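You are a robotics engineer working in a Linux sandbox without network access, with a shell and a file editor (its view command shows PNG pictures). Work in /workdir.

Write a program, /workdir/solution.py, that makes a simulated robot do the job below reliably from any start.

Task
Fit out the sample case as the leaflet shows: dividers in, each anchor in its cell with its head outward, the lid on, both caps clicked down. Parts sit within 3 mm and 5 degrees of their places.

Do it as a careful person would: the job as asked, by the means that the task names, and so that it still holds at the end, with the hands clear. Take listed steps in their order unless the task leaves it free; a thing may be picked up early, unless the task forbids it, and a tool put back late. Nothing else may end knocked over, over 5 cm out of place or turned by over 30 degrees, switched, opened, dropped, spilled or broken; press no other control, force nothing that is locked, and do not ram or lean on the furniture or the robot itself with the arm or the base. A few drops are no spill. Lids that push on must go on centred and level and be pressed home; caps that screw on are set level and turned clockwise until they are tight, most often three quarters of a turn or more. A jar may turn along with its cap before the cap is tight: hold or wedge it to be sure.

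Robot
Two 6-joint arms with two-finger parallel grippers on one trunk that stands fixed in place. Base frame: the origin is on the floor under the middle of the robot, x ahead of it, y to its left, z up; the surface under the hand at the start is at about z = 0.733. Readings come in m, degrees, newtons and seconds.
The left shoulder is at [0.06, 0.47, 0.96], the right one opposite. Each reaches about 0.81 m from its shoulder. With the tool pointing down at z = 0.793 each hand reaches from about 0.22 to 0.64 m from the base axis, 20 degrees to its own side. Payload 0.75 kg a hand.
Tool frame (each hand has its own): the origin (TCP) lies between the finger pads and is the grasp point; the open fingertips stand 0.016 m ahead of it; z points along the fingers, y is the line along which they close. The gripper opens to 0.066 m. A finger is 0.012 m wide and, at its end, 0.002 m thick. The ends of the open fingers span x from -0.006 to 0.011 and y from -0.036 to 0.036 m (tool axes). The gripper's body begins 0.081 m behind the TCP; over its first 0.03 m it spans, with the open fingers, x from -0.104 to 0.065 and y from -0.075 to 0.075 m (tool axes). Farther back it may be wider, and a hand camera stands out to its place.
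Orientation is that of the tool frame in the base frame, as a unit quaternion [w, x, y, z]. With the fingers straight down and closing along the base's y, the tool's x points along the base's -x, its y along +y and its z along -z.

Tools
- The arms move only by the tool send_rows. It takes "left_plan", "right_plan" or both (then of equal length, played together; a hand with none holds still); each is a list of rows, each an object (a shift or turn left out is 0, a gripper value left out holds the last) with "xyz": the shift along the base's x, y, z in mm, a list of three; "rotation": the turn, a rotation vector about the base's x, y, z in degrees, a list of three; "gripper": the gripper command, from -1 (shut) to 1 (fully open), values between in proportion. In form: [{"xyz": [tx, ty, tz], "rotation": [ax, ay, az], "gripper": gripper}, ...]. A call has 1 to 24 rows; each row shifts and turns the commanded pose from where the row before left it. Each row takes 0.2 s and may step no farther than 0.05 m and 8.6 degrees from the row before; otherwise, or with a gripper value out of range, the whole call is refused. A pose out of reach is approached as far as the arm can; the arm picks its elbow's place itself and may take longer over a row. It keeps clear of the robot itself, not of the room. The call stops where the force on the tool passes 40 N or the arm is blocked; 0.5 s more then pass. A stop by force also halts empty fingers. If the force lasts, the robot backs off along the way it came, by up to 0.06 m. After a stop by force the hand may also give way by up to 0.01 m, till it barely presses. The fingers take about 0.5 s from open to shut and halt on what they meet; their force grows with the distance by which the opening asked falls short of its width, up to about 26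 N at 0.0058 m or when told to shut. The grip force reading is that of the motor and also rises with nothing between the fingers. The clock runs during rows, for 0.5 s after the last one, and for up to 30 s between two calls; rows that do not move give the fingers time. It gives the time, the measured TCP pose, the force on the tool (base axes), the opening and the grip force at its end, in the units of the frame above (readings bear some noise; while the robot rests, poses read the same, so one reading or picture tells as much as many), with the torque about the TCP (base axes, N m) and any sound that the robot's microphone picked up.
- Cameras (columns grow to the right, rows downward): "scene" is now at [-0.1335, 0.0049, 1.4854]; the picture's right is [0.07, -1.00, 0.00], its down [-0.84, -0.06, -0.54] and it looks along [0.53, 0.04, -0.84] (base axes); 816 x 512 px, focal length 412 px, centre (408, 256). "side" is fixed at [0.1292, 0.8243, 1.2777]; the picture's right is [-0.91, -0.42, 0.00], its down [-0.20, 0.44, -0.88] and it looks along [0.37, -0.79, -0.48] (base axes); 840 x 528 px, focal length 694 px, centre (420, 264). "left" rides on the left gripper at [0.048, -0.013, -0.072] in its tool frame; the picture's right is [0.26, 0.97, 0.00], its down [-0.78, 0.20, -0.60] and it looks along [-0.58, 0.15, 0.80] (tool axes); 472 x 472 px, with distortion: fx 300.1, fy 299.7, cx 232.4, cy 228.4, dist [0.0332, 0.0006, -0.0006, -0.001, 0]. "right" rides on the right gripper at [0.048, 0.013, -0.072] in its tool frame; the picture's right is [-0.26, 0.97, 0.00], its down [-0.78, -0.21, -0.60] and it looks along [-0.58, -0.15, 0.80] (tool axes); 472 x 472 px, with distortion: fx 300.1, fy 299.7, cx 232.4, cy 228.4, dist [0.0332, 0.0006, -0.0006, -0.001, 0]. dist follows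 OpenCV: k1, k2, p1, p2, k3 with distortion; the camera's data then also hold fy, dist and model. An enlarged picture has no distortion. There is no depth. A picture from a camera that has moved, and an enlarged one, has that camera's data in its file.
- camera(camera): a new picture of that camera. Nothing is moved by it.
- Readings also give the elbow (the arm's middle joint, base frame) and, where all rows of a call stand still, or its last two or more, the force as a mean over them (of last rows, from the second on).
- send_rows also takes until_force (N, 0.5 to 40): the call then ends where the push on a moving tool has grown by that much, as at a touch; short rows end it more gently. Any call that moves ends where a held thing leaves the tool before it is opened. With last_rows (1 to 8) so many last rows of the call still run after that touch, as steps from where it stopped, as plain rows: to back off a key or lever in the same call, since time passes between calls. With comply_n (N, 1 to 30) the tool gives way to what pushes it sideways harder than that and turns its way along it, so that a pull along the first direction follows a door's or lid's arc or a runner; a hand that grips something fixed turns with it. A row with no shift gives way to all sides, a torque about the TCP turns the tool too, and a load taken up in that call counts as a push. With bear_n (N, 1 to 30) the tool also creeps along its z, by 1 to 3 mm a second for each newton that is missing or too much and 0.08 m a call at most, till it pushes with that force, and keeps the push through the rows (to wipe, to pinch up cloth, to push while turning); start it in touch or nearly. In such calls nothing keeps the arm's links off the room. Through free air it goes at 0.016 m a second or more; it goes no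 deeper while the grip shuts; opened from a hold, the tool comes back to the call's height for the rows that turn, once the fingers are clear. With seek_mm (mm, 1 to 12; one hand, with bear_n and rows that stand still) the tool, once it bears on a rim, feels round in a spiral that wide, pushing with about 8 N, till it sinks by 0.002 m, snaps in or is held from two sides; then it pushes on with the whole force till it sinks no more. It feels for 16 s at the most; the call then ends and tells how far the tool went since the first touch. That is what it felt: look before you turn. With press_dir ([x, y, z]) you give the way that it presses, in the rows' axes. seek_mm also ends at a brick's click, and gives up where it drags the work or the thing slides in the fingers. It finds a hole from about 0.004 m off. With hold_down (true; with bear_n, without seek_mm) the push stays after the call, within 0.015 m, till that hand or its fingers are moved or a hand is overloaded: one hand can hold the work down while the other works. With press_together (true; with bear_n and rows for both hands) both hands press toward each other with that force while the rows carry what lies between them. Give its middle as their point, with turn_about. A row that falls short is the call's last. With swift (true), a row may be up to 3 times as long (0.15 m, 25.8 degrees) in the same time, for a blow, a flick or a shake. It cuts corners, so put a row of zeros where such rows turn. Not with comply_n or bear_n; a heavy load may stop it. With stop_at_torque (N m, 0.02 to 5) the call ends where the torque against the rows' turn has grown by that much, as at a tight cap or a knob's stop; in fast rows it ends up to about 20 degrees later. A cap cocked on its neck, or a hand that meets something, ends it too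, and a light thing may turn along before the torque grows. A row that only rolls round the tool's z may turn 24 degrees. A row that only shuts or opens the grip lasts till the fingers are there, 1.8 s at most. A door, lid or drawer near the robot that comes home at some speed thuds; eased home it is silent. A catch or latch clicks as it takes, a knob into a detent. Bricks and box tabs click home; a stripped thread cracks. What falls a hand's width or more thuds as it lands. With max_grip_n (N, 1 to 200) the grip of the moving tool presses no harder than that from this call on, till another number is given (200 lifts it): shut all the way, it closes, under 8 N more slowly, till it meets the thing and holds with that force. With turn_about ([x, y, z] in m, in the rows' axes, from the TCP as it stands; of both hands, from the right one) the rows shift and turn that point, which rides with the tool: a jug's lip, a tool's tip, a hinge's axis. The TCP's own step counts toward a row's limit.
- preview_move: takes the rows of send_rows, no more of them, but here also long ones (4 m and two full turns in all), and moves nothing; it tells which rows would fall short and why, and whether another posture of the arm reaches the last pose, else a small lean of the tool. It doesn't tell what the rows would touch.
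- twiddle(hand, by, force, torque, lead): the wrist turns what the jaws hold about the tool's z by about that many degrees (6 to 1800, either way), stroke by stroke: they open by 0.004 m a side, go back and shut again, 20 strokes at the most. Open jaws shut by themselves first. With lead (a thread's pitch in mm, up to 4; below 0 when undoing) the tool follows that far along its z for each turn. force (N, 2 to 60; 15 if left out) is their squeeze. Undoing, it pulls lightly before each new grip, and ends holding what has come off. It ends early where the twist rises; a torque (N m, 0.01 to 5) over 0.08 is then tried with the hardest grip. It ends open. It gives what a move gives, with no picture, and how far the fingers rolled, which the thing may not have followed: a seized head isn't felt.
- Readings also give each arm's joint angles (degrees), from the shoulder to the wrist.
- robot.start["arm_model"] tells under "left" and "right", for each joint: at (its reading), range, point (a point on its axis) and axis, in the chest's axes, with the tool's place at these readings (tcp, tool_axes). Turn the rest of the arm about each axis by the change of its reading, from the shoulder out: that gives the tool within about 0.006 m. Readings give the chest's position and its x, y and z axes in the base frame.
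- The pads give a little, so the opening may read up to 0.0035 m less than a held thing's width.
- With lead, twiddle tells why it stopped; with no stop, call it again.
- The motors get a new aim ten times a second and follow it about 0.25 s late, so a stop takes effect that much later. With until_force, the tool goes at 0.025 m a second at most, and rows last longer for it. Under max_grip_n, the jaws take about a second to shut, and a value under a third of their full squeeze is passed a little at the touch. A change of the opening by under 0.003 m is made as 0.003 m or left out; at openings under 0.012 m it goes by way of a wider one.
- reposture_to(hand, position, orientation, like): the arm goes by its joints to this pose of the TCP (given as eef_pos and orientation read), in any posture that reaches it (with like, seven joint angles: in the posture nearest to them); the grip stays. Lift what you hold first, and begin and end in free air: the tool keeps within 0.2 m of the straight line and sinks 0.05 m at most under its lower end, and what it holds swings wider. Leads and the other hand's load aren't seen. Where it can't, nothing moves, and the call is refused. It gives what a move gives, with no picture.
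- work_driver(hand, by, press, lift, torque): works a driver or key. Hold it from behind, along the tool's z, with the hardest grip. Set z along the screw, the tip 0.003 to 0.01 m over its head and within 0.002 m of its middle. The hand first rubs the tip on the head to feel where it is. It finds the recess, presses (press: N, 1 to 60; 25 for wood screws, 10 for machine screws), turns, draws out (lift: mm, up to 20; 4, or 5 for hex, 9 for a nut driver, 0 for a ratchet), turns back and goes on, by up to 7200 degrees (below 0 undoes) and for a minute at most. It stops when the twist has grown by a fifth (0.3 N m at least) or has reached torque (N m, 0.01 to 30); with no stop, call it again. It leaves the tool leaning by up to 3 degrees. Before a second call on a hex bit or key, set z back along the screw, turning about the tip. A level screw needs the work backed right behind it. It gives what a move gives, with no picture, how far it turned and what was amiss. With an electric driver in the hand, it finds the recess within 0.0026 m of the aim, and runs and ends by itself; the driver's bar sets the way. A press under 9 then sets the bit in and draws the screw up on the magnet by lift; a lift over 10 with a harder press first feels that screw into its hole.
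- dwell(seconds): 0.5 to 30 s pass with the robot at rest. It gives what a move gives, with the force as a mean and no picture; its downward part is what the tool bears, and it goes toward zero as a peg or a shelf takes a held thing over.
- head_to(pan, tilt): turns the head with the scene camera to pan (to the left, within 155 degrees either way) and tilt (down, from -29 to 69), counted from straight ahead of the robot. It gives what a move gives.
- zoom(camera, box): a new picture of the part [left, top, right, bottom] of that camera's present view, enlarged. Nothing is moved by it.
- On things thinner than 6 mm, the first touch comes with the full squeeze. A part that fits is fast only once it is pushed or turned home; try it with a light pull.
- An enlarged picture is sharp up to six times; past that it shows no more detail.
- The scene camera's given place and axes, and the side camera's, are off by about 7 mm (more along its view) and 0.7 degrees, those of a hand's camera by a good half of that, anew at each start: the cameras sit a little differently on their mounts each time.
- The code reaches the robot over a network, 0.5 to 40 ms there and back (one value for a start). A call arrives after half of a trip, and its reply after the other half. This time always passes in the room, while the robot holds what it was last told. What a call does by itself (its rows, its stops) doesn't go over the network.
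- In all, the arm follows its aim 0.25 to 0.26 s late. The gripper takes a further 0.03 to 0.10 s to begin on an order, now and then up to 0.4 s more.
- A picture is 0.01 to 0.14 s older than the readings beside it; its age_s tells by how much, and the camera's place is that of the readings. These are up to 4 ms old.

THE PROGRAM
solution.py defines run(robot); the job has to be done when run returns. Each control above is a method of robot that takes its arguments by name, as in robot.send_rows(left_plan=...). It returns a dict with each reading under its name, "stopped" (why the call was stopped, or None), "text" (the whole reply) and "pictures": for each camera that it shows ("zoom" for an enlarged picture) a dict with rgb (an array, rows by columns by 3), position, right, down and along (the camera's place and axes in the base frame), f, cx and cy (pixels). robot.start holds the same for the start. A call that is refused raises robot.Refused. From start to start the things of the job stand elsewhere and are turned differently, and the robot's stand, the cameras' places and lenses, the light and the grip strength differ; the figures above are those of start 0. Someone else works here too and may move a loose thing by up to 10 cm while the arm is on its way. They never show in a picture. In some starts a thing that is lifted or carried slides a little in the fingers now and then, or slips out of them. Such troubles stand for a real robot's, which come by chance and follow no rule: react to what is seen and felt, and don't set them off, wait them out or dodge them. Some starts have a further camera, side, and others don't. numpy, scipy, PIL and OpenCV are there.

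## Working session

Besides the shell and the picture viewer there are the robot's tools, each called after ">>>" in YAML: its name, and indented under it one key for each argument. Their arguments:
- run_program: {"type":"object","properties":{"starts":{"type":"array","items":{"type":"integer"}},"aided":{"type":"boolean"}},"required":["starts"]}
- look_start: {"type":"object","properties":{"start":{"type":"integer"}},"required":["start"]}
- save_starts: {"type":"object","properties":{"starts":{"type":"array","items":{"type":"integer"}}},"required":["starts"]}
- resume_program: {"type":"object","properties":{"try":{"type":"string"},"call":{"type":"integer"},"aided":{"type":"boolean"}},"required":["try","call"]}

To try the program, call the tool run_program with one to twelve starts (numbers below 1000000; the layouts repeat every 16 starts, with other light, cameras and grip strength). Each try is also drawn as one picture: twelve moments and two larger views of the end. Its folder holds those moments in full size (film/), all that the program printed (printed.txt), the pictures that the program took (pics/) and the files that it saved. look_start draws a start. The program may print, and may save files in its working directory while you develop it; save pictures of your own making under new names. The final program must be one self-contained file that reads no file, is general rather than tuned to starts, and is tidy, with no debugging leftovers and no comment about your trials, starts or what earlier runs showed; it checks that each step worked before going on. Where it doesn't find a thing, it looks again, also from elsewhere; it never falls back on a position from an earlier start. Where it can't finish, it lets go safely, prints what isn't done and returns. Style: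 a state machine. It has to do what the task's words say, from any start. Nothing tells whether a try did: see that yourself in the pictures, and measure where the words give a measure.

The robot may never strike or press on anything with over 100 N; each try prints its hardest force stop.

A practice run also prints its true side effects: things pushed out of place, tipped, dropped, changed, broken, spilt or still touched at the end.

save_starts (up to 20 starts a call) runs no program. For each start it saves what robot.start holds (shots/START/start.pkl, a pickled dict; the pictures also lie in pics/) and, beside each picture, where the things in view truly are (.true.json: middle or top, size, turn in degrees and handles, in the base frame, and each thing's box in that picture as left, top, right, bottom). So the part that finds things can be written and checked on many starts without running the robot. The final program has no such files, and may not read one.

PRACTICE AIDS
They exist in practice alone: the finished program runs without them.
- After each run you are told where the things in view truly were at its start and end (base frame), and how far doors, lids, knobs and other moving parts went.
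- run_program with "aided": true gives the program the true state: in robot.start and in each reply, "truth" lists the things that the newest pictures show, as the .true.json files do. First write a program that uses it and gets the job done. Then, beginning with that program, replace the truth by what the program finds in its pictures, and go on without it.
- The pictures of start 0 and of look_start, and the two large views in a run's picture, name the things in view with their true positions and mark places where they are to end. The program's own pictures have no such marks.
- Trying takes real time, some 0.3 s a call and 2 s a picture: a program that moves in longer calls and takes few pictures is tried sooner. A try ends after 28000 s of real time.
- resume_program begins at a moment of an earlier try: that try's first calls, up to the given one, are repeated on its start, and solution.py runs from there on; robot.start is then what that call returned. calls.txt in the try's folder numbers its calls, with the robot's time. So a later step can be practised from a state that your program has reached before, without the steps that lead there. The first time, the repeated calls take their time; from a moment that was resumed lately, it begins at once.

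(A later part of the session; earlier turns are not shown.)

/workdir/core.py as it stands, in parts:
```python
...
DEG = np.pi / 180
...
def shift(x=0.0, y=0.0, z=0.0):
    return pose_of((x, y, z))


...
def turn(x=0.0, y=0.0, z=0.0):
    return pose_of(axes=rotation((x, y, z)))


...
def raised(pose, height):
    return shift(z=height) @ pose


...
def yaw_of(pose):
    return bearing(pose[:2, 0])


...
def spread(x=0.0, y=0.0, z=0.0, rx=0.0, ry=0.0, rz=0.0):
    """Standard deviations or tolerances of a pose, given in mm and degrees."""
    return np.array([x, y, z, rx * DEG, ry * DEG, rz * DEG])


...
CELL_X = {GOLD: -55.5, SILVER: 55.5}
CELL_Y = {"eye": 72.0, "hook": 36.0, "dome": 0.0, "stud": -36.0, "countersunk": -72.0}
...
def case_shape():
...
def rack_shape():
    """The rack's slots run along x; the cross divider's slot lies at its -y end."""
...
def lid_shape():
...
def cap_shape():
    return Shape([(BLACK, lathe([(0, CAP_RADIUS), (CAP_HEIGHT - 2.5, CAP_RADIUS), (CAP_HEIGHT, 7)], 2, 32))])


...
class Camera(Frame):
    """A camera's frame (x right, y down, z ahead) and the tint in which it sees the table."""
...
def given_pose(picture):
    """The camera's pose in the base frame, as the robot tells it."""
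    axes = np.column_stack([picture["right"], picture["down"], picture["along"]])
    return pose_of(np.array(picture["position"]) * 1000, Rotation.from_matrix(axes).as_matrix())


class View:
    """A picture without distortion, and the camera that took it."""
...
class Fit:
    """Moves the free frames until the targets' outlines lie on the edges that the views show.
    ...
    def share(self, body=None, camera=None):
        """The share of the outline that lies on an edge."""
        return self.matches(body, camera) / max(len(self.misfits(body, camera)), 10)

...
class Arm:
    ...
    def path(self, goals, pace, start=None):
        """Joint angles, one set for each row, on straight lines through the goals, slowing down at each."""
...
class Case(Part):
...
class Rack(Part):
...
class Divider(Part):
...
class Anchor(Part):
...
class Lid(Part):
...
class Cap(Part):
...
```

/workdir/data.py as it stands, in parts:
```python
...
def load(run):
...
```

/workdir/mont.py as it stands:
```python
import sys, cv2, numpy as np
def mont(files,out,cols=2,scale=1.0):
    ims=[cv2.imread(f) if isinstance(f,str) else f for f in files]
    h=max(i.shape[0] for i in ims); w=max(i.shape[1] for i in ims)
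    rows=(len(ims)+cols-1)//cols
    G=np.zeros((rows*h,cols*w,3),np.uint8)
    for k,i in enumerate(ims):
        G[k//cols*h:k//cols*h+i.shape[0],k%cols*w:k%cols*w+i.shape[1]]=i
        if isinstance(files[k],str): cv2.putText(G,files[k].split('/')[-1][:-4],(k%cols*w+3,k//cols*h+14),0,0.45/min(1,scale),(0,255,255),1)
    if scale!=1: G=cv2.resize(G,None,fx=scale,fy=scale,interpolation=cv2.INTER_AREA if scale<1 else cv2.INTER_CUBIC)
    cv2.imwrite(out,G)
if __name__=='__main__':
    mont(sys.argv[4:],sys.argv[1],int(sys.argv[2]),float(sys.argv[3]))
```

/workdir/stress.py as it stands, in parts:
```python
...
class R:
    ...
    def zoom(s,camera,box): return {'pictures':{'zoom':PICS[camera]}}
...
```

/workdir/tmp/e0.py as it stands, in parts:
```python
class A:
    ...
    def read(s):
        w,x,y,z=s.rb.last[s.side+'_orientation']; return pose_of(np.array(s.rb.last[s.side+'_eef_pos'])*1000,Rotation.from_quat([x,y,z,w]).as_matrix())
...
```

View /workdir/runs/078_start368/film.png

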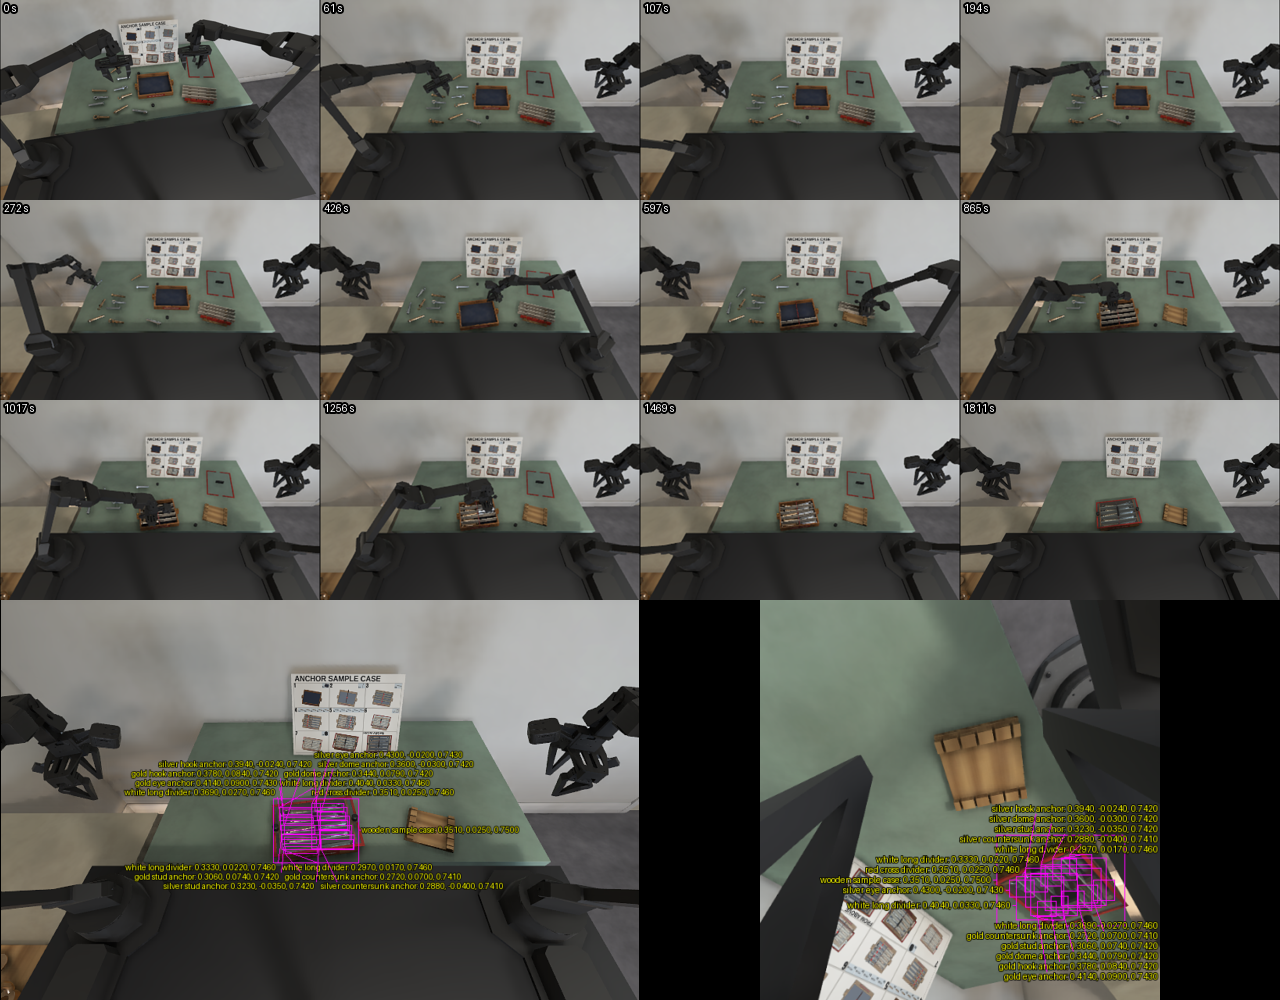

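```bash
cd /workdir && cat > tmp/ends.py <<'E'
import glob,cv2,json,numpy as np,os
ims=[]
for s in range(364,376):
    fs=sorted(glob.glob(f'runs/078_start{s}/pics/*.png'),key=lambda f:int(os.path.basename(f).split('_')[0]))
    print(s,[ (os.path.basename(f),cv2.imread(f).shape[:2]) for f in fs[-4:]])
E
./py tmp/ends.py; grep -n -i "stop\|left the" runs/078_start368/calls.txt | head -3 | cut -c1-200; cat upics.py | cut -c1-250; cat runs/078_start368/pics/997_zoom.json | cut -c1-400
```

```text
364 [('1177_zoom.png', (472, 472)), ('1181_zoom.png', (512, 816)), ('1182_zoom.png', (472, 472)), ('1183_zoom.png', (472, 472))]
365 [('1072_zoom.png', (472, 472)), ('1076_zoom.png', (512, 816)), ('1077_zoom.png', (472, 472)), ('1078_zoom.png', (472, 472))]
366 [('1332_zoom.png', (472, 472)), ('1335_zoom.png', (512, 816)), ('1336_zoom.png', (472, 472)), ('1337_zoom.png', (472, 472))]
367 [('1181_zoom.png', (472, 472)), ('1188_zoom.png', (512, 816)), ('1189_zoom.png', (472, 472)), ('1190_zoom.png', (472, 472))]
368 [('1314_zoom.png', (472, 472)), ('1318_zoom.png', (512, 816)), ('1319_zoom.png', (472, 472)), ('1320_zoom.png', (472, 472))]
369 [('1222_zoom.png', (472, 472)), ('1228_zoom.png', (512, 816)), ('1229_zoom.png', (472, 472)), ('1230_zoom.png', (472, 472))]
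370 [('1357_zoom.png', (472, 472)), ('1360_zoom.png', (512, 816)), ('1361_zoom.png', (472, 472)), ('1362_zoom.png', (472, 472))]
371 [('1227_zoom.png', (472, 472)), ('1231_zoom.png', (512, 816)), ('1232_zoom.png', (472, 472)), ('1233_zoom.png', (472, 472))]
372 [('1228_zoom.png', (472, 472)), ('1231_zoom.png', (512, 816)), ('1232_zoom.png', (472, 472)), ('1233_zoom.png', (472, 472))]
373 [('1344_zoom.png', (472, 472)), ('1349_zoom.png', (512, 816)), ('1350_zoom.png', (472, 472)), ('1351_zoom.png', (472, 472))]
374 [('1124_zoom.png', (472, 472)), ('1128_zoom.png', (512, 816)), ('1129_zoom.png', (472, 472)), ('1130_zoom.png', (472, 472))]
375 [('1226_zoom.png', (472, 472)), ('1229_zoom.png', (512, 816)), ('1230_zoom.png', (472, 472)), ('1231_zoom.png', (472, 472))]
"""upics.py RUN cols scale call... (runs without log)"""
import sys,glob,subprocess
d='runs/'+sys.argv[1]
Z=[int(l.split()[0]) for l in open(d+'/calls.txt') if 'zoom' in l]
F=sorted([f for f in glob.glob(d+'/pics/*zoom.png')],key=lambda f:int(f.split('/')[-1].split('_')[0]))
assert len(Z)==len(F),(len(Z),len(F))
M=dict(zip(Z,F))
subprocess.run(['./py','mont.py','tmp/m.png',sys.argv[2],sys.argv[3],*[M[int(i)] for i in sys.argv[4:]]])
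{"position": [-0.1269, 0.0001, 1.493], "right": [0.0017, -1.0, 0.0], "down": [-0.7889, -0.0013, -0.6146], "along": [0.6146, 0.001, -0.7889], "f": 1647.4, "cx": 1005.3, "cy": 137.5, "age_s": 0.014}
```

```bash
cd /workdir && cat > tmp/ends.py <<'E'
import glob,cv2,numpy as np,os
for name,rng in (('a',range(364,370)),('b',range(370,376))):
    ims=[]
    for s in rng:
        fs=sorted(glob.glob(f'runs/078_start{s}/pics/*.png'),key=lambda f:int(os.path.basename(f).split('_')[0]))
        im=np.uint8(np.clip(cv2.imread(fs[-3])*1.25,0,255))[:,70:-70].copy(); cv2.putText(im,str(s),(8,28),0,0.9,(0,255,255),2); ims.append(im)
    cv2.imwrite(f'tmp/ends_{name}.png',np.vstack([np.hstack(ims[:3]),np.hstack(ims[3:])]))
E
./py tmp/ends.py; awk '{print $4}' runs/078_start368/calls.txt | sort | uniq -c; awk 'NF>4' runs/078_start368/calls.txt | head -5 | cut -c1-200; grep -n head_to runs/078_start368/calls.txt | cut -c1-60
```

```text
      1 head_to
    585 send_rows
    673 zoom
3:3 1.4 s head_to
```

View /workdir/tmp/ends_a.png

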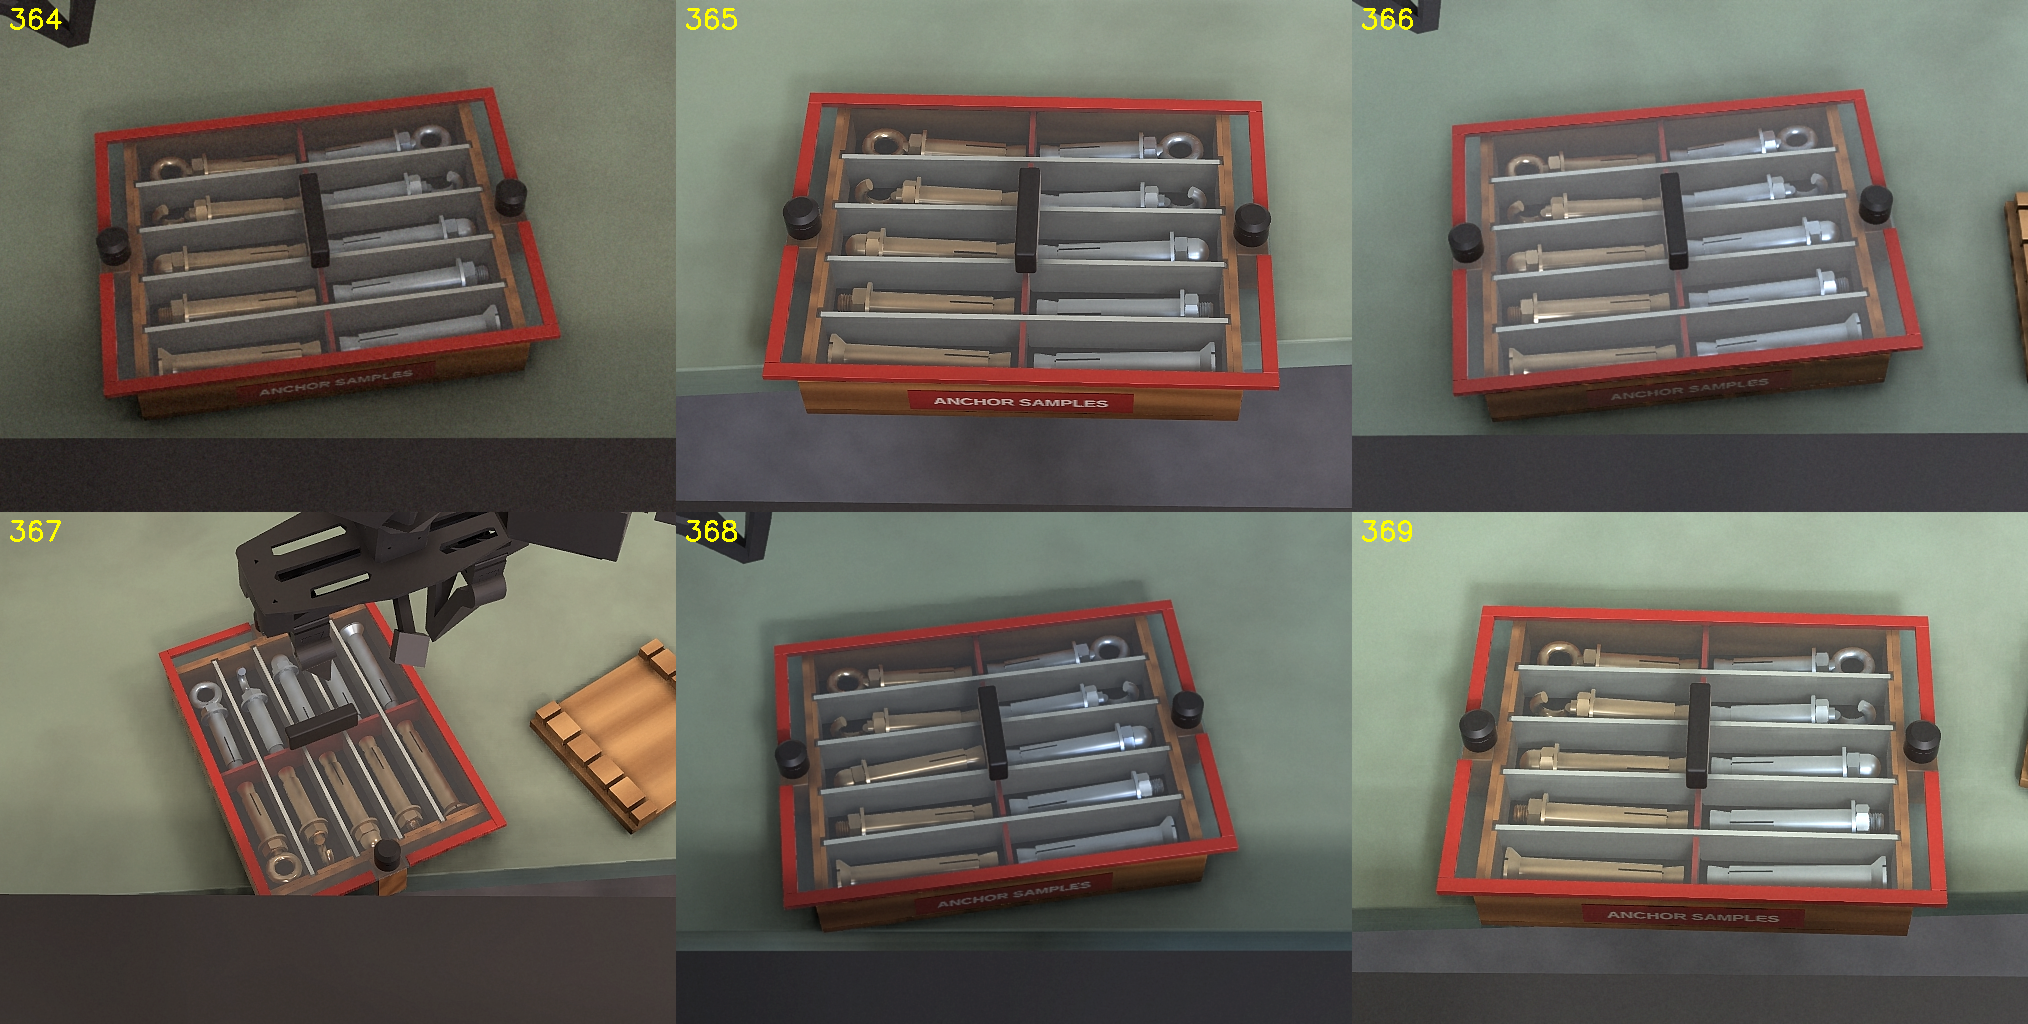

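View /workdir/tmp/ends_b.png

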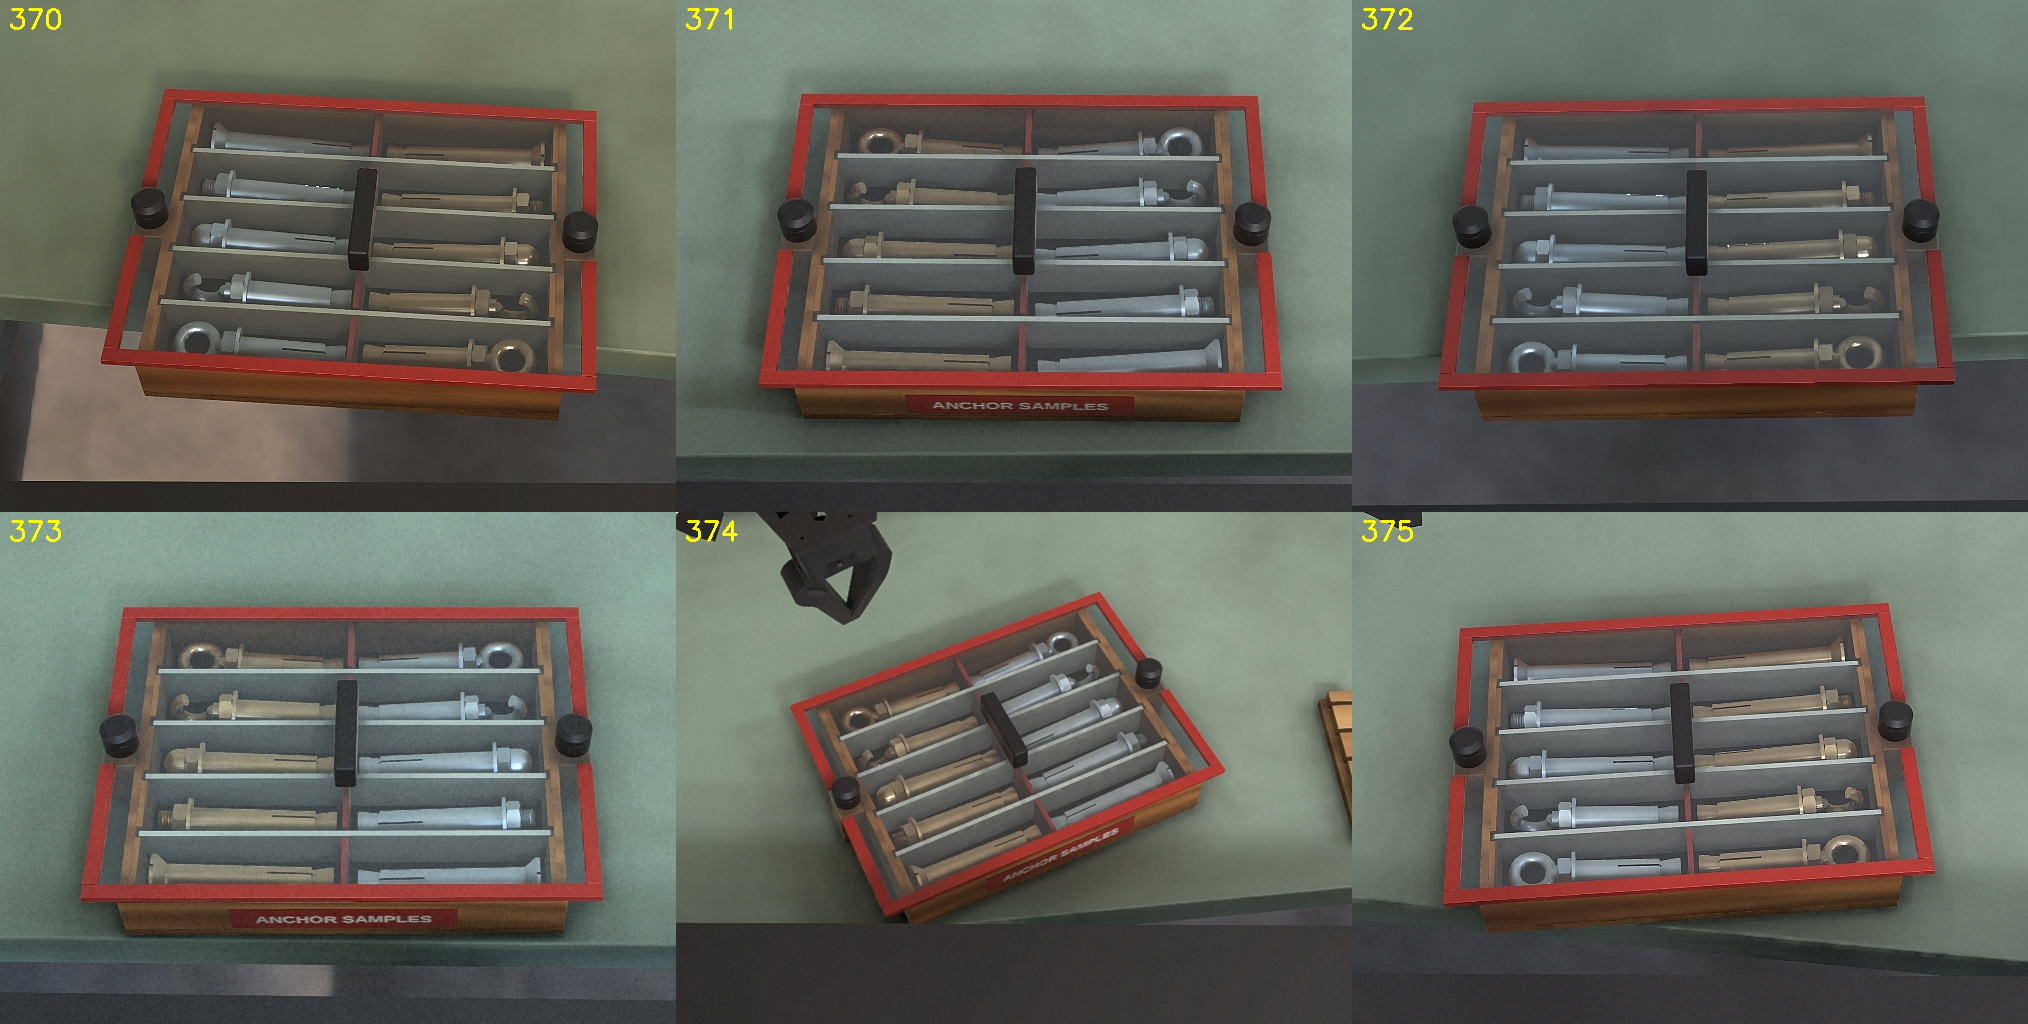

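```bash
cd /workdir && cat > tmp/yw.py <<'E'
import glob,pickle,numpy as np,re
np.set_printoptions(precision=1,suppress=True,linewidth=200)
A=[]
for d in sorted(glob.glob('runs/06[5-9]_*')+glob.glob('runs/070_*')+glob.glob('runs/077_*')):
    try: log=pickle.load(open(d+'/log.pkl','rb'))
    except Exception: continue
    S=[s for e in log for s in e[2].get('snap',[])]
    if not S: continue
    F=S[-1]['frames']; N=[n for n in F if n.endswith('anchor')]
    if not all(F[n][1] for n in N): continue
    y=np.array([(np.degrees(np.arctan2(F[n][0][1,0],F[n][0][0,0]))+90)%180-90 for n in N]); A.append(y)
    T=open(d+'/printed.txt').read()
    if abs(y).max()>3.3: print(d[5:],y,[(n,T.count('ROLLED '+n)) for n,v in zip(N,y) if abs(v)>3.3])
A=np.array(A); print(len(A),N); print(A.mean(0),A.std(0)); print('>4',(abs(A).max(1)>4).sum(),'>5',(abs(A).max(1)>5).sum())
E
./py tmp/yw.py; sed -n '/    def look/,/    def search/p' src/80_bench.py | head -150; grep -n "^class \|    def " src/30_vision.py src/80_bench.py
```

```text
065_start210 [ 0.9 -1.1 -0.3 -4.6 -0.1 -0.3 -0.1 -0.  -0.1  0.1] [('gold stud anchor', 2)]
065_start212 [ 0.1  0.3 -0.3 -0.1 -0.4  0.3  0.2  0.2 -3.4  0. ] [('silver stud anchor', 2)]
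066_start311 [-0.1  0.   4.   0.1 -0.2 -0.3 -0.4  0.5 -0.2  0.1] [('gold dome anchor', 1)]
068_start312 [-0.5  0.2  6.   0.5 -0.2  0.   0.1  0.2 -0.3  0.1] [('gold dome anchor', 2)]
48 ['gold eye anchor', 'gold hook anchor', 'gold dome anchor', 'gold stud anchor', 'gold countersunk anchor', 'silver eye anchor', 'silver hook anchor', 'silver dome anchor', 'silver stud anchor', 'silver countersunk anchor']
[ 0.1 -0.1  0.3  0.  -0.2  0.  -0.   0.  -0.1  0. ] [0.6 0.5 1.2 1.1 0.3 0.6 0.6 0.4 0.6 0.2]
>4 2 >5 1
    def look(self, arm, part=None):
        """Measures the hand, the part that it holds or is about to take, and what lies around them."""
        around = np.r_[arm.hand.pose[:2, 3], 30] if part is None else part.middle()
        at_case = part is not None and norm(around - self.case.middle()) < 170
        views = [arm.view()] + (self.case_views([other for other in self.arms if other is not arm]) if at_case else
                                [self.close_up(apply(shift(*around), patch(130, 200)))])
        free = {other: other.play for other in self.scenery()}
        free.update({view.camera.parent: HAND_PLAY for view in views if view.camera is not self.camera})
        if not self.locate_hand(arm, views[0]) and part is None:
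            raise Setback(f"the {arm.side} camera does not see what it should")
        if part is not None:
            if part is arm.held:
                fit = self.refit_in_hand(arm, views)
                free[arm.grip], free[part] = spread(1, 0.3, 1, 0.5, 1, 0.3), part.twist
            elif part.parent is self.case:
                fit = self.refit_in_case(part, views)
            else:
                fit = self.refit(part, part, views, part.play * 6, part.strays)
                if isinstance(part, Anchor) and 0.3 < fit.share() < 0.8:
                    self.identify(part, views)
            if fit.share() < 0.4:
                if part.parent is self.case or part.parent is None and isinstance(part, Divider):
                    part.found = False
                raise Setback(f"the {part.name} is not where it was")
        fit = Fit(views, self.found(), self.bodies(), free, 3)
        for each in self.arms:
            if each.hand in free:
                each.seen_at(fit.covariance(each.hand) if fit.share(camera=each.camera) > 0.4 else None)
        return fit

    def search(self, arm):
src/30_vision.py:59:class Camera(Frame):
src/30_vision.py:62:    def __init__(self, name, picture, pose, parent=None):
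src/30_vision.py:69:    def table_tint(self, rgb):
src/30_vision.py:86:    def box_around(self, points):
src/30_vision.py:104:class View:
src/30_vision.py:107:    def __init__(self, camera, picture):
src/30_vision.py:114:    def tints(self, rgb):
src/30_vision.py:117:    def pixels(self, local):
src/30_vision.py:120:    def project(self, points):
src/30_vision.py:123:    def scale_at(self, body):
src/30_vision.py:127:    def rays(self, pixels):
src/30_vision.py:130:    def contains(self, pixels, margin=0):
src/30_vision.py:133:    def sample(self, pixels):
src/30_vision.py:137:    def cast(self, pixels, bodies):
src/30_vision.py:150:    def mismatch(self, body, points, bodies):
src/30_vision.py:159:    def silhouette(self, body, count):
src/30_vision.py:184:class Outline:
src/30_vision.py:187:    def __init__(self, view, body, bodies, reach):
src/30_vision.py:202:    def find_edges(self):
src/30_vision.py:225:    def common_shift(self):
src/30_vision.py:234:    def equations(self, frames, width, expected=0.0):
src/30_vision.py:256:class Fit:
src/30_vision.py:263:    def __init__(self, views, targets, bodies, free, reach):
src/30_vision.py:281:    def step(self, width, expected=None):
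src/30_vision.py:293:    def misfits(self, body=None, camera=None):
src/30_vision.py:297:    def matches(self, body=None, camera=None):
src/30_vision.py:301:    def share(self, body=None, camera=None):
src/30_vision.py:305:    def covariance(self, frame):
src/30_vision.py:309:    def undo(self):
src/80_bench.py:9:class Bench:
src/80_bench.py:12:    def __init__(self, link, arms):
src/80_bench.py:28:    def calibrated(self):
src/80_bench.py:31:    def found(self):
src/80_bench.py:34:    def scenery(self):
src/80_bench.py:37:    def group(self, part):
src/80_bench.py:41:    def free_seats(self, part):
src/80_bench.py:45:    def bodies(self):
src/80_bench.py:49:    def close_up(self, points):
src/80_bench.py:52:    def case_views(self, arms):
src/80_bench.py:58:    def side_views(self, arms, points):
src/80_bench.py:67:    def survey(self):
src/80_bench.py:79:    def confirm(self, parts, views):
src/80_bench.py:87:    def inspect(self, closely=False):
src/80_bench.py:105:    def read_label(self, views):
src/80_bench.py:124:    def find_in_case(self, part, views):
src/80_bench.py:132:    def refit_in_case(self, part, views):
src/80_bench.py:145:    def find_missing(self, overview):
src/80_bench.py:160:    def check_rack(self, overview):
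src/80_bench.py:167:    def level(self, overview):
src/80_bench.py:177:    def try_poses(self, part, poses, views):
src/80_bench.py:197:    def try_along(self, anchor, pose, views):
src/80_bench.py:205:    def find(self, part, overview):
src/80_bench.py:221:    def find_fallen_lid(self, overview):
src/80_bench.py:234:    def find_divider(self, divider, overview):
src/80_bench.py:251:    def find_slots(self, divider):
src/80_bench.py:253:        def contrast(pose):
src/80_bench.py:259:    def find_anchors(self, anchors, overview):
src/80_bench.py:276:    def likeness(self, anchor, pose, view):
src/80_bench.py:284:    def locate_hand(self, arm, view, depth=200, lost=False):
src/80_bench.py:302:    def refit(self, part, frame, views, play, guesses, far_guesses=()):
src/80_bench.py:316:    def refit_in_hand(self, arm, views):
src/80_bench.py:331:    def identify(self, anchor, views):
src/80_bench.py:346:    def follow(self, part, view):
src/80_bench.py:361:    def look(self, arm, part=None):
src/80_bench.py:391:    def search(self, arm):
```

```bash
cd /workdir && sed -n 9,104p src/80_bench.py; sed -n 124,144p src/80_bench.py; sed -n 302,315p src/80_bench.py; sed -n 59,68p src/30_vision.py; sed -n 104,113p src/30_vision.py; sed -n 256,280p src/30_vision.py; sed -n '/^class Part/,/^class Case/p' src/70_parts.py
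```

```text
class Bench:
    """Knows where the things on the table are, and keeps that up to date by looking."""

    def __init__(self, link, arms):
        self.link, self.arms = link, arms
        self.leaflet, self.case = Leaflet("leaflet", leaflet_shape()), Case("case", case_shape())
        self.rack, self.lid = Rack("rack", rack_shape()), Lid("lid", lid_shape())
        self.dividers = [Divider(self.rack, slot) for slot in range(5)]
        self.anchors = [Anchor(metal, head) for metal in CELL_X for head in CELL_Y]
        self.caps = [Cap(f"{which} cap", cap_shape()) for which in ("first", "second")]
        self.kit = [*self.dividers, *self.anchors, self.lid, *self.caps]
        self.parts = [self.leaflet, self.case, self.rack, *self.kit]
        self.table, self.levelled, self.label_seen = None, False, False
        self.link.act("head_to", pan=0, tilt=52)
        picture = self.link.picture("scene")
        self.camera = Camera("scene", picture, raised(given_pose(picture), -USUAL_TABLE_HEIGHT))
        self.platform = Body("platform", platform_shape(), inverse(given_pose(picture)), self.camera)
        View(self.camera, picture)

    def calibrated(self):
        return all(arm.calibrated for arm in self.arms)

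    def found(self):
        return [part for part in self.parts if part.known()]

    def scenery(self):
        return [part for part in self.found() if all(part is not arm.held for arm in self.arms)]

    def group(self, part):
        """A part and what lies in it."""
        return [other for other in self.parts if other is part or other.found and other.parent is part]

    def free_seats(self, part):
        others = [other for other in self.kit if type(other) is type(part) and other is not part]
        return [seat for seat in part.seats if not any(other.sits_in(seat) for other in others)]

    def bodies(self):
        floor = [Body("floor", Beyond(self.table))] * self.levelled
        return self.found() + floor + [self.platform] + [body for arm in self.arms for body in arm.bodies]

    def close_up(self, points):
        return View(self.camera, self.link.picture("scene", self.camera.box_around(points)))

    def case_views(self, arms):
        """Close-ups of the case by the head's camera and by those of parked arms."""
        view = self.close_up(self.case.corners(35))
        self.follow(self.case, view)
        return [view, *self.side_views(arms, apply(self.case.world(), box((-135, 135), (-100, 100), (0, 70))))]

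    def side_views(self, arms, points):
        for arm in arms:
            arm.update()
            view = arm.view(points)
            if self.locate_hand(arm, view, 600) or self.locate_hand(arm, view, 600, lost=True):
                yield view

    # Finding things

    def survey(self):
        """Looks over the whole table with the head's camera."""
        overview = Overview([self.close_up(tile) for tile in TILES], self.table)
        self.confirm([part for part in self.scenery() if part.parent is None], overview.views)
        if not self.case.found:
            self.find(self.case, overview)
        if self.case.found and self.calibrated():
            if not self.lid.found:
                self.find_fallen_lid(overview)
            self.inspect()
        self.find_missing(overview)

    def confirm(self, parts, views):
        """Forgets the things that should be in sight and are not."""
        fits = [Fit(views, self.group(part), self.bodies(), {part: part.play * 4}, 4) for part in parts]
        for part, fit in zip(parts, fits):
            if len(fit.misfits()) > 20 and fit.share() < SEEN:
                fit.undo()
                part.found = False

    def inspect(self, closely=False):
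        """Looks into the case from three sides: at its label, at what should be there, and for what has gone missing.

        Only when a hand looks in closely are things forgotten that don't show.
        """
        views = self.case_views(self.arms)
        hands = {view.camera.parent: HAND_PLAY for view in views[1:]}
        Fit(views, self.scenery(), self.bodies(), {self.case: self.case.play, **hands}, 3)
        if not any(anchor.seated() for anchor in self.anchors):
            self.read_label(views)
        for part in self.kit:
            if part.in_case():
                fit = self.refit_in_case(part, views)
                part.found = not closely or len(fit.misfits()) < 20 or fit.share() > SEEN
        for part in self.kit:
            if not part.found:
                self.find_in_case(part, views)

    def find_in_case(self, part, views):
        results = [(0.6, part.pose, part.parent, False)]
        for seat in self.free_seats(part):
            part.pose, part.parent, part.found = seat, self.case, True
            fit = self.refit_in_case(part, views)
            results.append((fit.share() * (fit.matches() > 25), part.pose, self.case, True))
        _, part.pose, part.parent, part.found = max(results, key=first)

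    def refit_in_case(self, part, views):
        """Fits a part in the case. It is taken to rest at its seat's height unless it shows to be stuck higher."""
        last, was_seated = part.pose, part.seated()
        if not was_seated:
            part.pose = min(part.seats, key=lambda seat: norm(part.miss(seat)))
        fit = self.refit(part, part, views, part.play * 6, [], part.strays)
        resting, part.pose = part.pose, last
        perched = self.refit(part, part, views, spread(3, 3, 4, 3, 3, 2), [], part.perches if fit.share() < 0.6 else [])
        if not part.seated() and perched.share() > max(SEEN, fit.share() + 0.1):
            return perched
        part.pose = resting if was_seated or fit.share() > SEEN / 2 else last
        return fit

    def refit(self, part, frame, views, play, guesses, far_guesses=()):
        """Fits a part by moving a frame, from where that is and from guesses around it. Gives the best fit."""
        start, results = frame.pose, []
        for guess, enough in [(g, 0.93) for g in (spread(), *guesses)] + [(g, 0.7) for g in far_guesses]:
            if results and max(results, key=first)[0] > enough:
                break
            frame.pose = start
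            frame.nudge(guess)
            for reach in (5, 3):
                fit = Fit(views, [part], self.bodies(), {frame: play}, reach)
            results.append((fit.share() - 0.01 * bool(results), frame.pose, fit))
        _, frame.pose, fit = max(results, key=first)
        return fit

class Camera(Frame):
    """A camera's frame (x right, y down, z ahead) and the tint in which it sees the table."""

    def __init__(self, name, picture, pose, parent=None):
        super().__init__(pose, parent)
        self.name, self.f = name, picture["f"]
        self.centre = np.array([picture["cx"], picture["cy"]])
        self.size = np.array(picture["rgb"].shape[1::-1])
        self.first_tint = self.last_tint = None

class View:
    """A picture without distortion, and the camera that took it."""

    def __init__(self, camera, picture):
        self.camera, self.f = camera, picture["f"]
        self.centre = np.array([picture["cx"], picture["cy"]]) - 0.5
        self.rgb = cv2.GaussianBlur(np.asarray(picture["rgb"], np.float32), (0, 0), 0.7)
        self.size = np.array(self.rgb.shape[1::-1])
        self.table_tint = camera.table_tint(self.rgb)

class Fit:
    """Moves the free frames until the targets' outlines lie on the edges that the views show.

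    free gives for each such frame how far it may be off, as standard deviations in its level axes.
    bodies are all that may be in the pictures. reach is how far off an edge is sought, in mm at the target.
    """

    def __init__(self, views, targets, bodies, free, reach):
        self.frames = list(free)
        self.before = [frame.pose for frame in self.frames]
        self.stiffness = block_diag(*[frame.level_axes().T @ np.diag(1 / np.maximum(free[frame], 1e-5) ** 2)
                                      @ frame.level_axes() for frame in self.frames])
        self.information = self.stiffness
        reaches = [reach]
        while reaches[-1] > 1.6:
            reaches.append(reaches[-1] / 3)
        for stage, distance in enumerate(reaches):
            outlines = (Outline(view, body, bodies, np.clip(distance * view.scale_at(body), 4, 70))
                        for view in views for body in targets)
            self.outlines = [outline for outline in outlines if outline.count >= 4]
            if stage == 0 and reach > 2:
                self.step(0.3, [outline.common_shift() for outline in self.outlines])
            for width in (0.4, 0.25, 0.15, 0.1):
                self.step(width)

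class Part(Body):
    """A thing on the table. Its pose counts only while it is found, and so is the thing that it lies in.

    pattern, height and turns tell how to search an overview for it, lies how it may rest on a spot found so,
    and proof what share of its outline has to show there.
    seats are the poses in the case in which it is where it belongs; entry is the height over a seat at which it
    begins to go in, drop the height from which it may fall into it, and slack how far the fingers open for that.
    play is how far a look may correct its pose, and twist how far it may correct its roll between the fingers.
    strays are the ways in which it may have shifted unseen, perches those in which it may have stuck over its seat,
    and slips those in which it may have moved in a hand.
    """

    pattern, height, turns, lies, proof = None, 0, 36, [np.eye(4)], 0.5
    seats, symmetries, entry, drop, slack = [], [np.eye(4)], 0, 0, 14
    play, twist, strays, perches, slips = spread(0.5, 0.5, rz=0.5), spread(), SLIDES, [], []

    def __init__(self, name, shape):
        super().__init__(name, shape)
        self.found = False
        self.bounds = Shape([(UNKNOWN, box(*zip(shape.low, shape.high)))]).wireframe(15)

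    def known(self):
        return all(frame.found for frame in self.lineage() if isinstance(frame, Part))

    def middle(self):
        return apply(self.world(), (self.shape.low + self.shape.high) / 2)

    def corners(self, margin=0.0):
        return apply(self.world(), box(*zip(self.shape.low - margin, self.shape.high + margin)))

    def ends(self):
        """The points of the part that must be right when it goes into its seat."""
        return np.array([[self.shape.low[0], 0, 0], [self.shape.high[0], 0, 0]])

    def miss(self, seat):
        """How far the ends of a part that lies in the case are from their places in a seat."""
        return min((apply(self.pose, self.ends()) - apply(seat @ symmetry, self.ends())
                    for symmetry in self.symmetries), key=norm)

    def in_case(self):
        return isinstance(self.parent, Case) and self.found

    def sits_in(self, seat):
        return self.in_case() and np.abs(self.miss(seat)).max() < 2.6

    def seated(self):
        return any(self.sits_in(seat) for seat in self.seats)

    def toppled(self):
        """Whether it lies so that it takes both hands to stand it up."""
        return False

    def stance(self):
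        """The frame in which its grasps are given."""
        return self.world()

    def grasps(self, final):
        """The ways to take it: for putting it into its seat if final, else for setting it down elsewhere."""
        return []

    def suits(self, hand, leeway=0):
        """Whether a hand that grips it in that pose can put it into its seat, with some degrees of leeway."""
        return True

    def hand_at(self, grasp):
        return self.stance() @ grasp.pose

    def hand_for(self, target, hand, final):
        """Where a hand that holds the part has to go so that the part comes to a target."""
        return target @ inverse(self.world()) @ hand


class Leaflet(Part):
    pattern = [(ANY_COLOUR, [patch(222, 40)])]
    lies = [turn(z=k * np.pi / 2) @ shift(x=-40) for k in (-1, 1)]


class Case(Part):
```

```bash
cd /workdir && cat > tmp/yw2.py <<'E'
import glob,pickle,numpy as np,re
np.set_printoptions(precision=1,suppress=True,linewidth=200)
R=[]
for d in sorted(glob.glob('runs/06[5-9]_*')+glob.glob('runs/070_*')):
    try: log=pickle.load(open(d+'/log.pkl','rb'))
    except Exception: continue
    S=[(i,s) for i,e in enumerate(log) for s in e[2].get('snap',[])]
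    for l in open(d+'/printed.txt'):
        m=re.match(r'\s*(\d+)\s+\d+ ROLLED (\w+ \w+ anchor) (\w+) ([\d.]+)',l)
        if not m: continue
        c,n=int(m[1]),m[2]
        k=max(j for j,(i,s) in enumerate(S) if i<c); j=k
        while S[j-1][1]['what'][0]=='look' and S[j-1][1]['what'][2]==n: j-=1
        def st(s):
            p=s['frames'][n][0]; y={'eye':72,'hook':36,'dome':0,'stud':-36,'countersunk':-72}[n.split()[1]]
            return np.array([(p@[x,0,0,1])[1]-y for x in(-49,30)])
        if k+1<len(S): R.append((n.split()[1],m[4],d[5:],n.split()[0],m[3],st(S[j][1]),st(S[k+1][1])))
for r in sorted(R,key=lambda r:r[:3]):
    if r[0] in('dome','stud','countersunk'): print(*r[:5],'tail,washer',r[5],'->',r[6])
E
./py tmp/yw2.py
```

```text
countersunk 3.5 068_start321 silver right tail,washer [-1.5 -2.1] -> [-0.4 -0.4]
countersunk 3.5 068_start322 silver left tail,washer [-2.4 -4.1] -> [0.2 0.2]
countersunk 3.5 069_start325 gold left tail,washer [2.  3.2] -> [0.3 0.4]
countersunk 3.5 069_start329 gold left tail,washer [1.5 2.4] -> [0.2 0.6]
dome 3.5 065_start203 gold left tail,washer [-3.6 -3.3] -> [-0.1  2.9]
dome 3.5 065_start217 gold left tail,washer [-1.4 -2.4] -> [-0.4 -0.4]
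dome 3.5 065_start218 gold left tail,washer [2.3 2.7] -> [1.2 0.8]
dome 3.5 065_start5011 silver right tail,washer [-3. -2.] -> [-1.8 -0.2]
dome 3.5 066_start300 gold left tail,washer [3.9 4.7] -> [ 0.1 -1.7]
dome 3.5 066_start300 silver right tail,washer [2.2 2.7] -> [0.6 0.5]
dome 3.5 066_start307 silver right tail,washer [1.3 2.5] -> [0.1 0.5]
dome 3.5 066_start311 gold right tail,washer [6.9 4. ] -> [ 3.3 -2.4]
dome 3.5 068_start312 gold left tail,washer [8.8 3.2] -> [ 5.  -3.5]
dome 3.5 068_start315 silver right tail,washer [-1.6 -2.5] -> [-0.4 -0.4]
dome 3.5 068_start322 gold left tail,washer [-3.6 -4.7] -> [-0.6  0.1]
dome 3.5 069_start325 gold left tail,washer [2.  2.7] -> [ 0.3 -0.1]
dome 3.5 069_start326 gold left tail,washer [4.2 5.3] -> [ 0.4 -1.2]
dome 3.5 069_start326 silver right tail,washer [3.4 4.7] -> [ 0.2 -0.8]
dome 3.5 069_start328 gold left tail,washer [3.8 4.6] -> [-0.1 -2. ]
dome 3.5 069_start329 gold left tail,washer [-3.7 -3.9] -> [-0.   2.5]
dome 8 066_start307 gold left tail,washer [0.4 0.3] -> [ 2.  -0.6]
dome 8 068_start312 gold left tail,washer [-3.  -0.3] -> [8.9 3.1]
dome 8 068_start322 gold right tail,washer [-0.7  0.1] -> [-0.   0.2]
stud 3.5 065_start198 gold left tail,washer [-4.5 -2.9] -> [-2.3  1.2]
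stud 3.5 065_start210 gold right tail,washer [-7.1 -1.6] -> [-5.4  1. ]
stud 3.5 065_start212 silver left tail,washer [5.3 3.3] -> [ 1.7 -3.1]
stud 3.5 065_start222 gold left tail,washer [5.3 4.3] -> [ 1.5 -2. ]
stud 3.5 065_start5011 silver right tail,washer [-2.9 -3.1] -> [-0.4  0.4]
stud 3.5 066_start301 gold left tail,washer [1.8 2.5] -> [0.5 0.5]
stud 3.5 066_start310 gold left tail,washer [2.4 4.5] -> [0.3 0.9]
stud 3.5 068_start317 gold left tail,washer [-1.3 -2.8] -> [ 0.3 -0.1]
stud 3.5 068_start321 silver right tail,washer [-1.9 -3.7] -> [0.7 0.7]
stud 3.5 068_start322 gold right tail,washer [-2.4 -2.8] -> [-0.8 -0.3]
stud 3.5 069_start324 gold right tail,washer [-4.5 -4.5] -> [-0.5  1.5]
stud 3.5 069_start326 gold left tail,washer [-3.6 -4.5] -> [-0.4  0.9]
stud 3.5 069_start327 silver left tail,washer [-1.9 -3.4] -> [0.4 0.4]
stud 3.5 069_start331 gold left tail,washer [2.8 4.7] -> [0.2 0.5]
stud 3.5 069_start332 gold left tail,washer [5.1 4.5] -> [ 1.2 -1.9]
stud 8 065_start210 gold right tail,washer [-5.3  1.1] -> [-4.8  1.7]
stud 8 065_start212 silver left tail,washer [2.9 0.7] -> [5.4 3.3]
stud 8 065_start218 gold left tail,washer [-0.4 -1.6] -> [2.8 0.3]
stud 8 066_start303 gold right tail,washer [0.9 1.7] -> [-0.7  1. ]
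```

```bash
cd /workdir && cat > skew.py <<'E'
"""stdin: RUN start cx cy cz yaw (mm) -> anchors' yaw in the case, from the last scene close-up"""
import sys,glob,json,os
from core import *
np.set_printoptions(precision=1,suppress=True,linewidth=200)
for l in sys.stdin:
    run,s,*v=l.split(); cx,cy,cz,yaw=map(float,v)
    fs=sorted(glob.glob(f'runs/{run}_start{s}/pics/*zoom.png'),key=lambda f:int(os.path.basename(f).split('_')[0]))
    def load(f): return dict(json.load(open(f[:-3]+'json')),rgb=cv2.imread(f)[...,::-1])
    pic=next(p for p in map(load,fs[::-1]) if p['rgb'].shape[1]==816)
    cam=Camera('scene',load(fs[2]),raised(given_pose(pic),-(cz-25))); View(cam,load(fs[2])); view=View(cam,pic)
    case=Case('case',case_shape()); lid=Lid('lid',lid_shape()); rack=Rack('rack',rack_shape())
    D=[Divider(rack,i) for i in range(5)]; A=[Anchor(m,h) for m in CELL_X for h in CELL_Y]; C=[Cap('c',cap_shape()) for i in range(2)]
    for p,i in [(lid,0),(D[0],0),*zip(D[1:],range(4)),*[(a,0) for a in A],*zip(C,range(2))]: p.pose,p.parent,p.found=p.seats[i],case,True
    bodies=[case,lid,*D,*A,*C]; best=[]
    for dx,dy in itertools.product((0,-14,14),repeat=2):
        case.pose=shift(cx+dx,cy+dy)@turn(z=yaw*DEG)
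        for r in (12,4): f=Fit([view],[lid,*D],bodies,{case:spread(10,10,6,.5,.5,2)},r)
        best.append((f.share(),case.pose))
        if f.share()>.7: break
    sh,case.pose=max(best,key=first)
    S=[[Fit([view],[a],bodies,{a:a.play*6},r) for r in (5,3,2)][-1].share() for a in A]
    y=np.array([(yaw_of(a.pose)/DEG+90)%180-90 for a in A])
    print(s,'fit %.2f min %.2f'%(sh,min(S)),'max %.1f'%abs(y).max(),y)
E
./py skew.py <<'E'
078 364 351 23 749 -82
078 365 377 41 746 -90
078 366 347 21 746 -84
078 367 354 44 745 25
078 368 351 25 750 -82
078 369 350 26 748 -91
078 370 361 46 765 86
078 371 353 31 764 -90
078 372 367 29 763 90
078 373 358 42 753 -89
078 374 361 -5 751 -64
078 375 353 36 762 95
E
```

```text
364 fit 0.79 min 0.46 max 1.2 [-0.1 -0.   0.4  0.9 -0.3  0.4 -0.8 -1.2 -0.7  0.1]
365 fit 0.87 min 0.55 max 0.8 [-0.   0.2  0.5  0.8 -0.4  0.5  0.2  0.8 -0.7  0.3]
366 fit 0.80 min 0.70 max 2.2 [ 2.2 -0.6  0.7  0.2 -0.2  1.4  0.1 -0.5 -0.6  0.3]
367 fit 0.74 min 0.62 max 1.3 [ 1.3  0.1  0.2 -0.2 -0.  -0.4  0.1  0.   0.   0.1]
368 fit 0.83 min 0.32 max 1.8 [-0.5 -0.5  1.8  0.4  0.1  0.7  0.4  0.4  0.2  0.2]
369 fit 0.84 min 0.71 max 1.3 [ 0.3 -0.2  1.3  0.3 -0.2 -0.   0.2 -0.1  0.   0.2]
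370 fit 0.85 min 0.53 max 0.9 [-0.9 -0.3 -0.3 -0.5 -0.3  0.1  0.3  0.2 -0.3 -0.9]
371 fit 0.87 min 0.57 max 3.1 [-1.2 -0.7  0.5  0.3 -0.   1.2  2.   1.7  2.4  3.1]
372 fit 0.81 min 0.78 max 1.4 [-0.3  0.2  0.1 -0.7 -1.1  0.3 -1.4  0.2 -0.4  0.3]
373 fit 0.86 min 0.55 max 0.6 [-0.3 -0.5 -0.   0.2 -0.1  0.4  0.2  0.   0.2 -0.6]
374 fit 0.86 min 0.49 max 1.5 [-0.8  0.1 -0.2  0.3 -0.  -1.5  0.   0.  -0.4 -0. ]
375 fit 0.91 min 0.61 max 2.3 [-2.3 -0.  -0.2 -0.4 -0.4  0.  -0.8 -0.1 -0.5  0.1]
```

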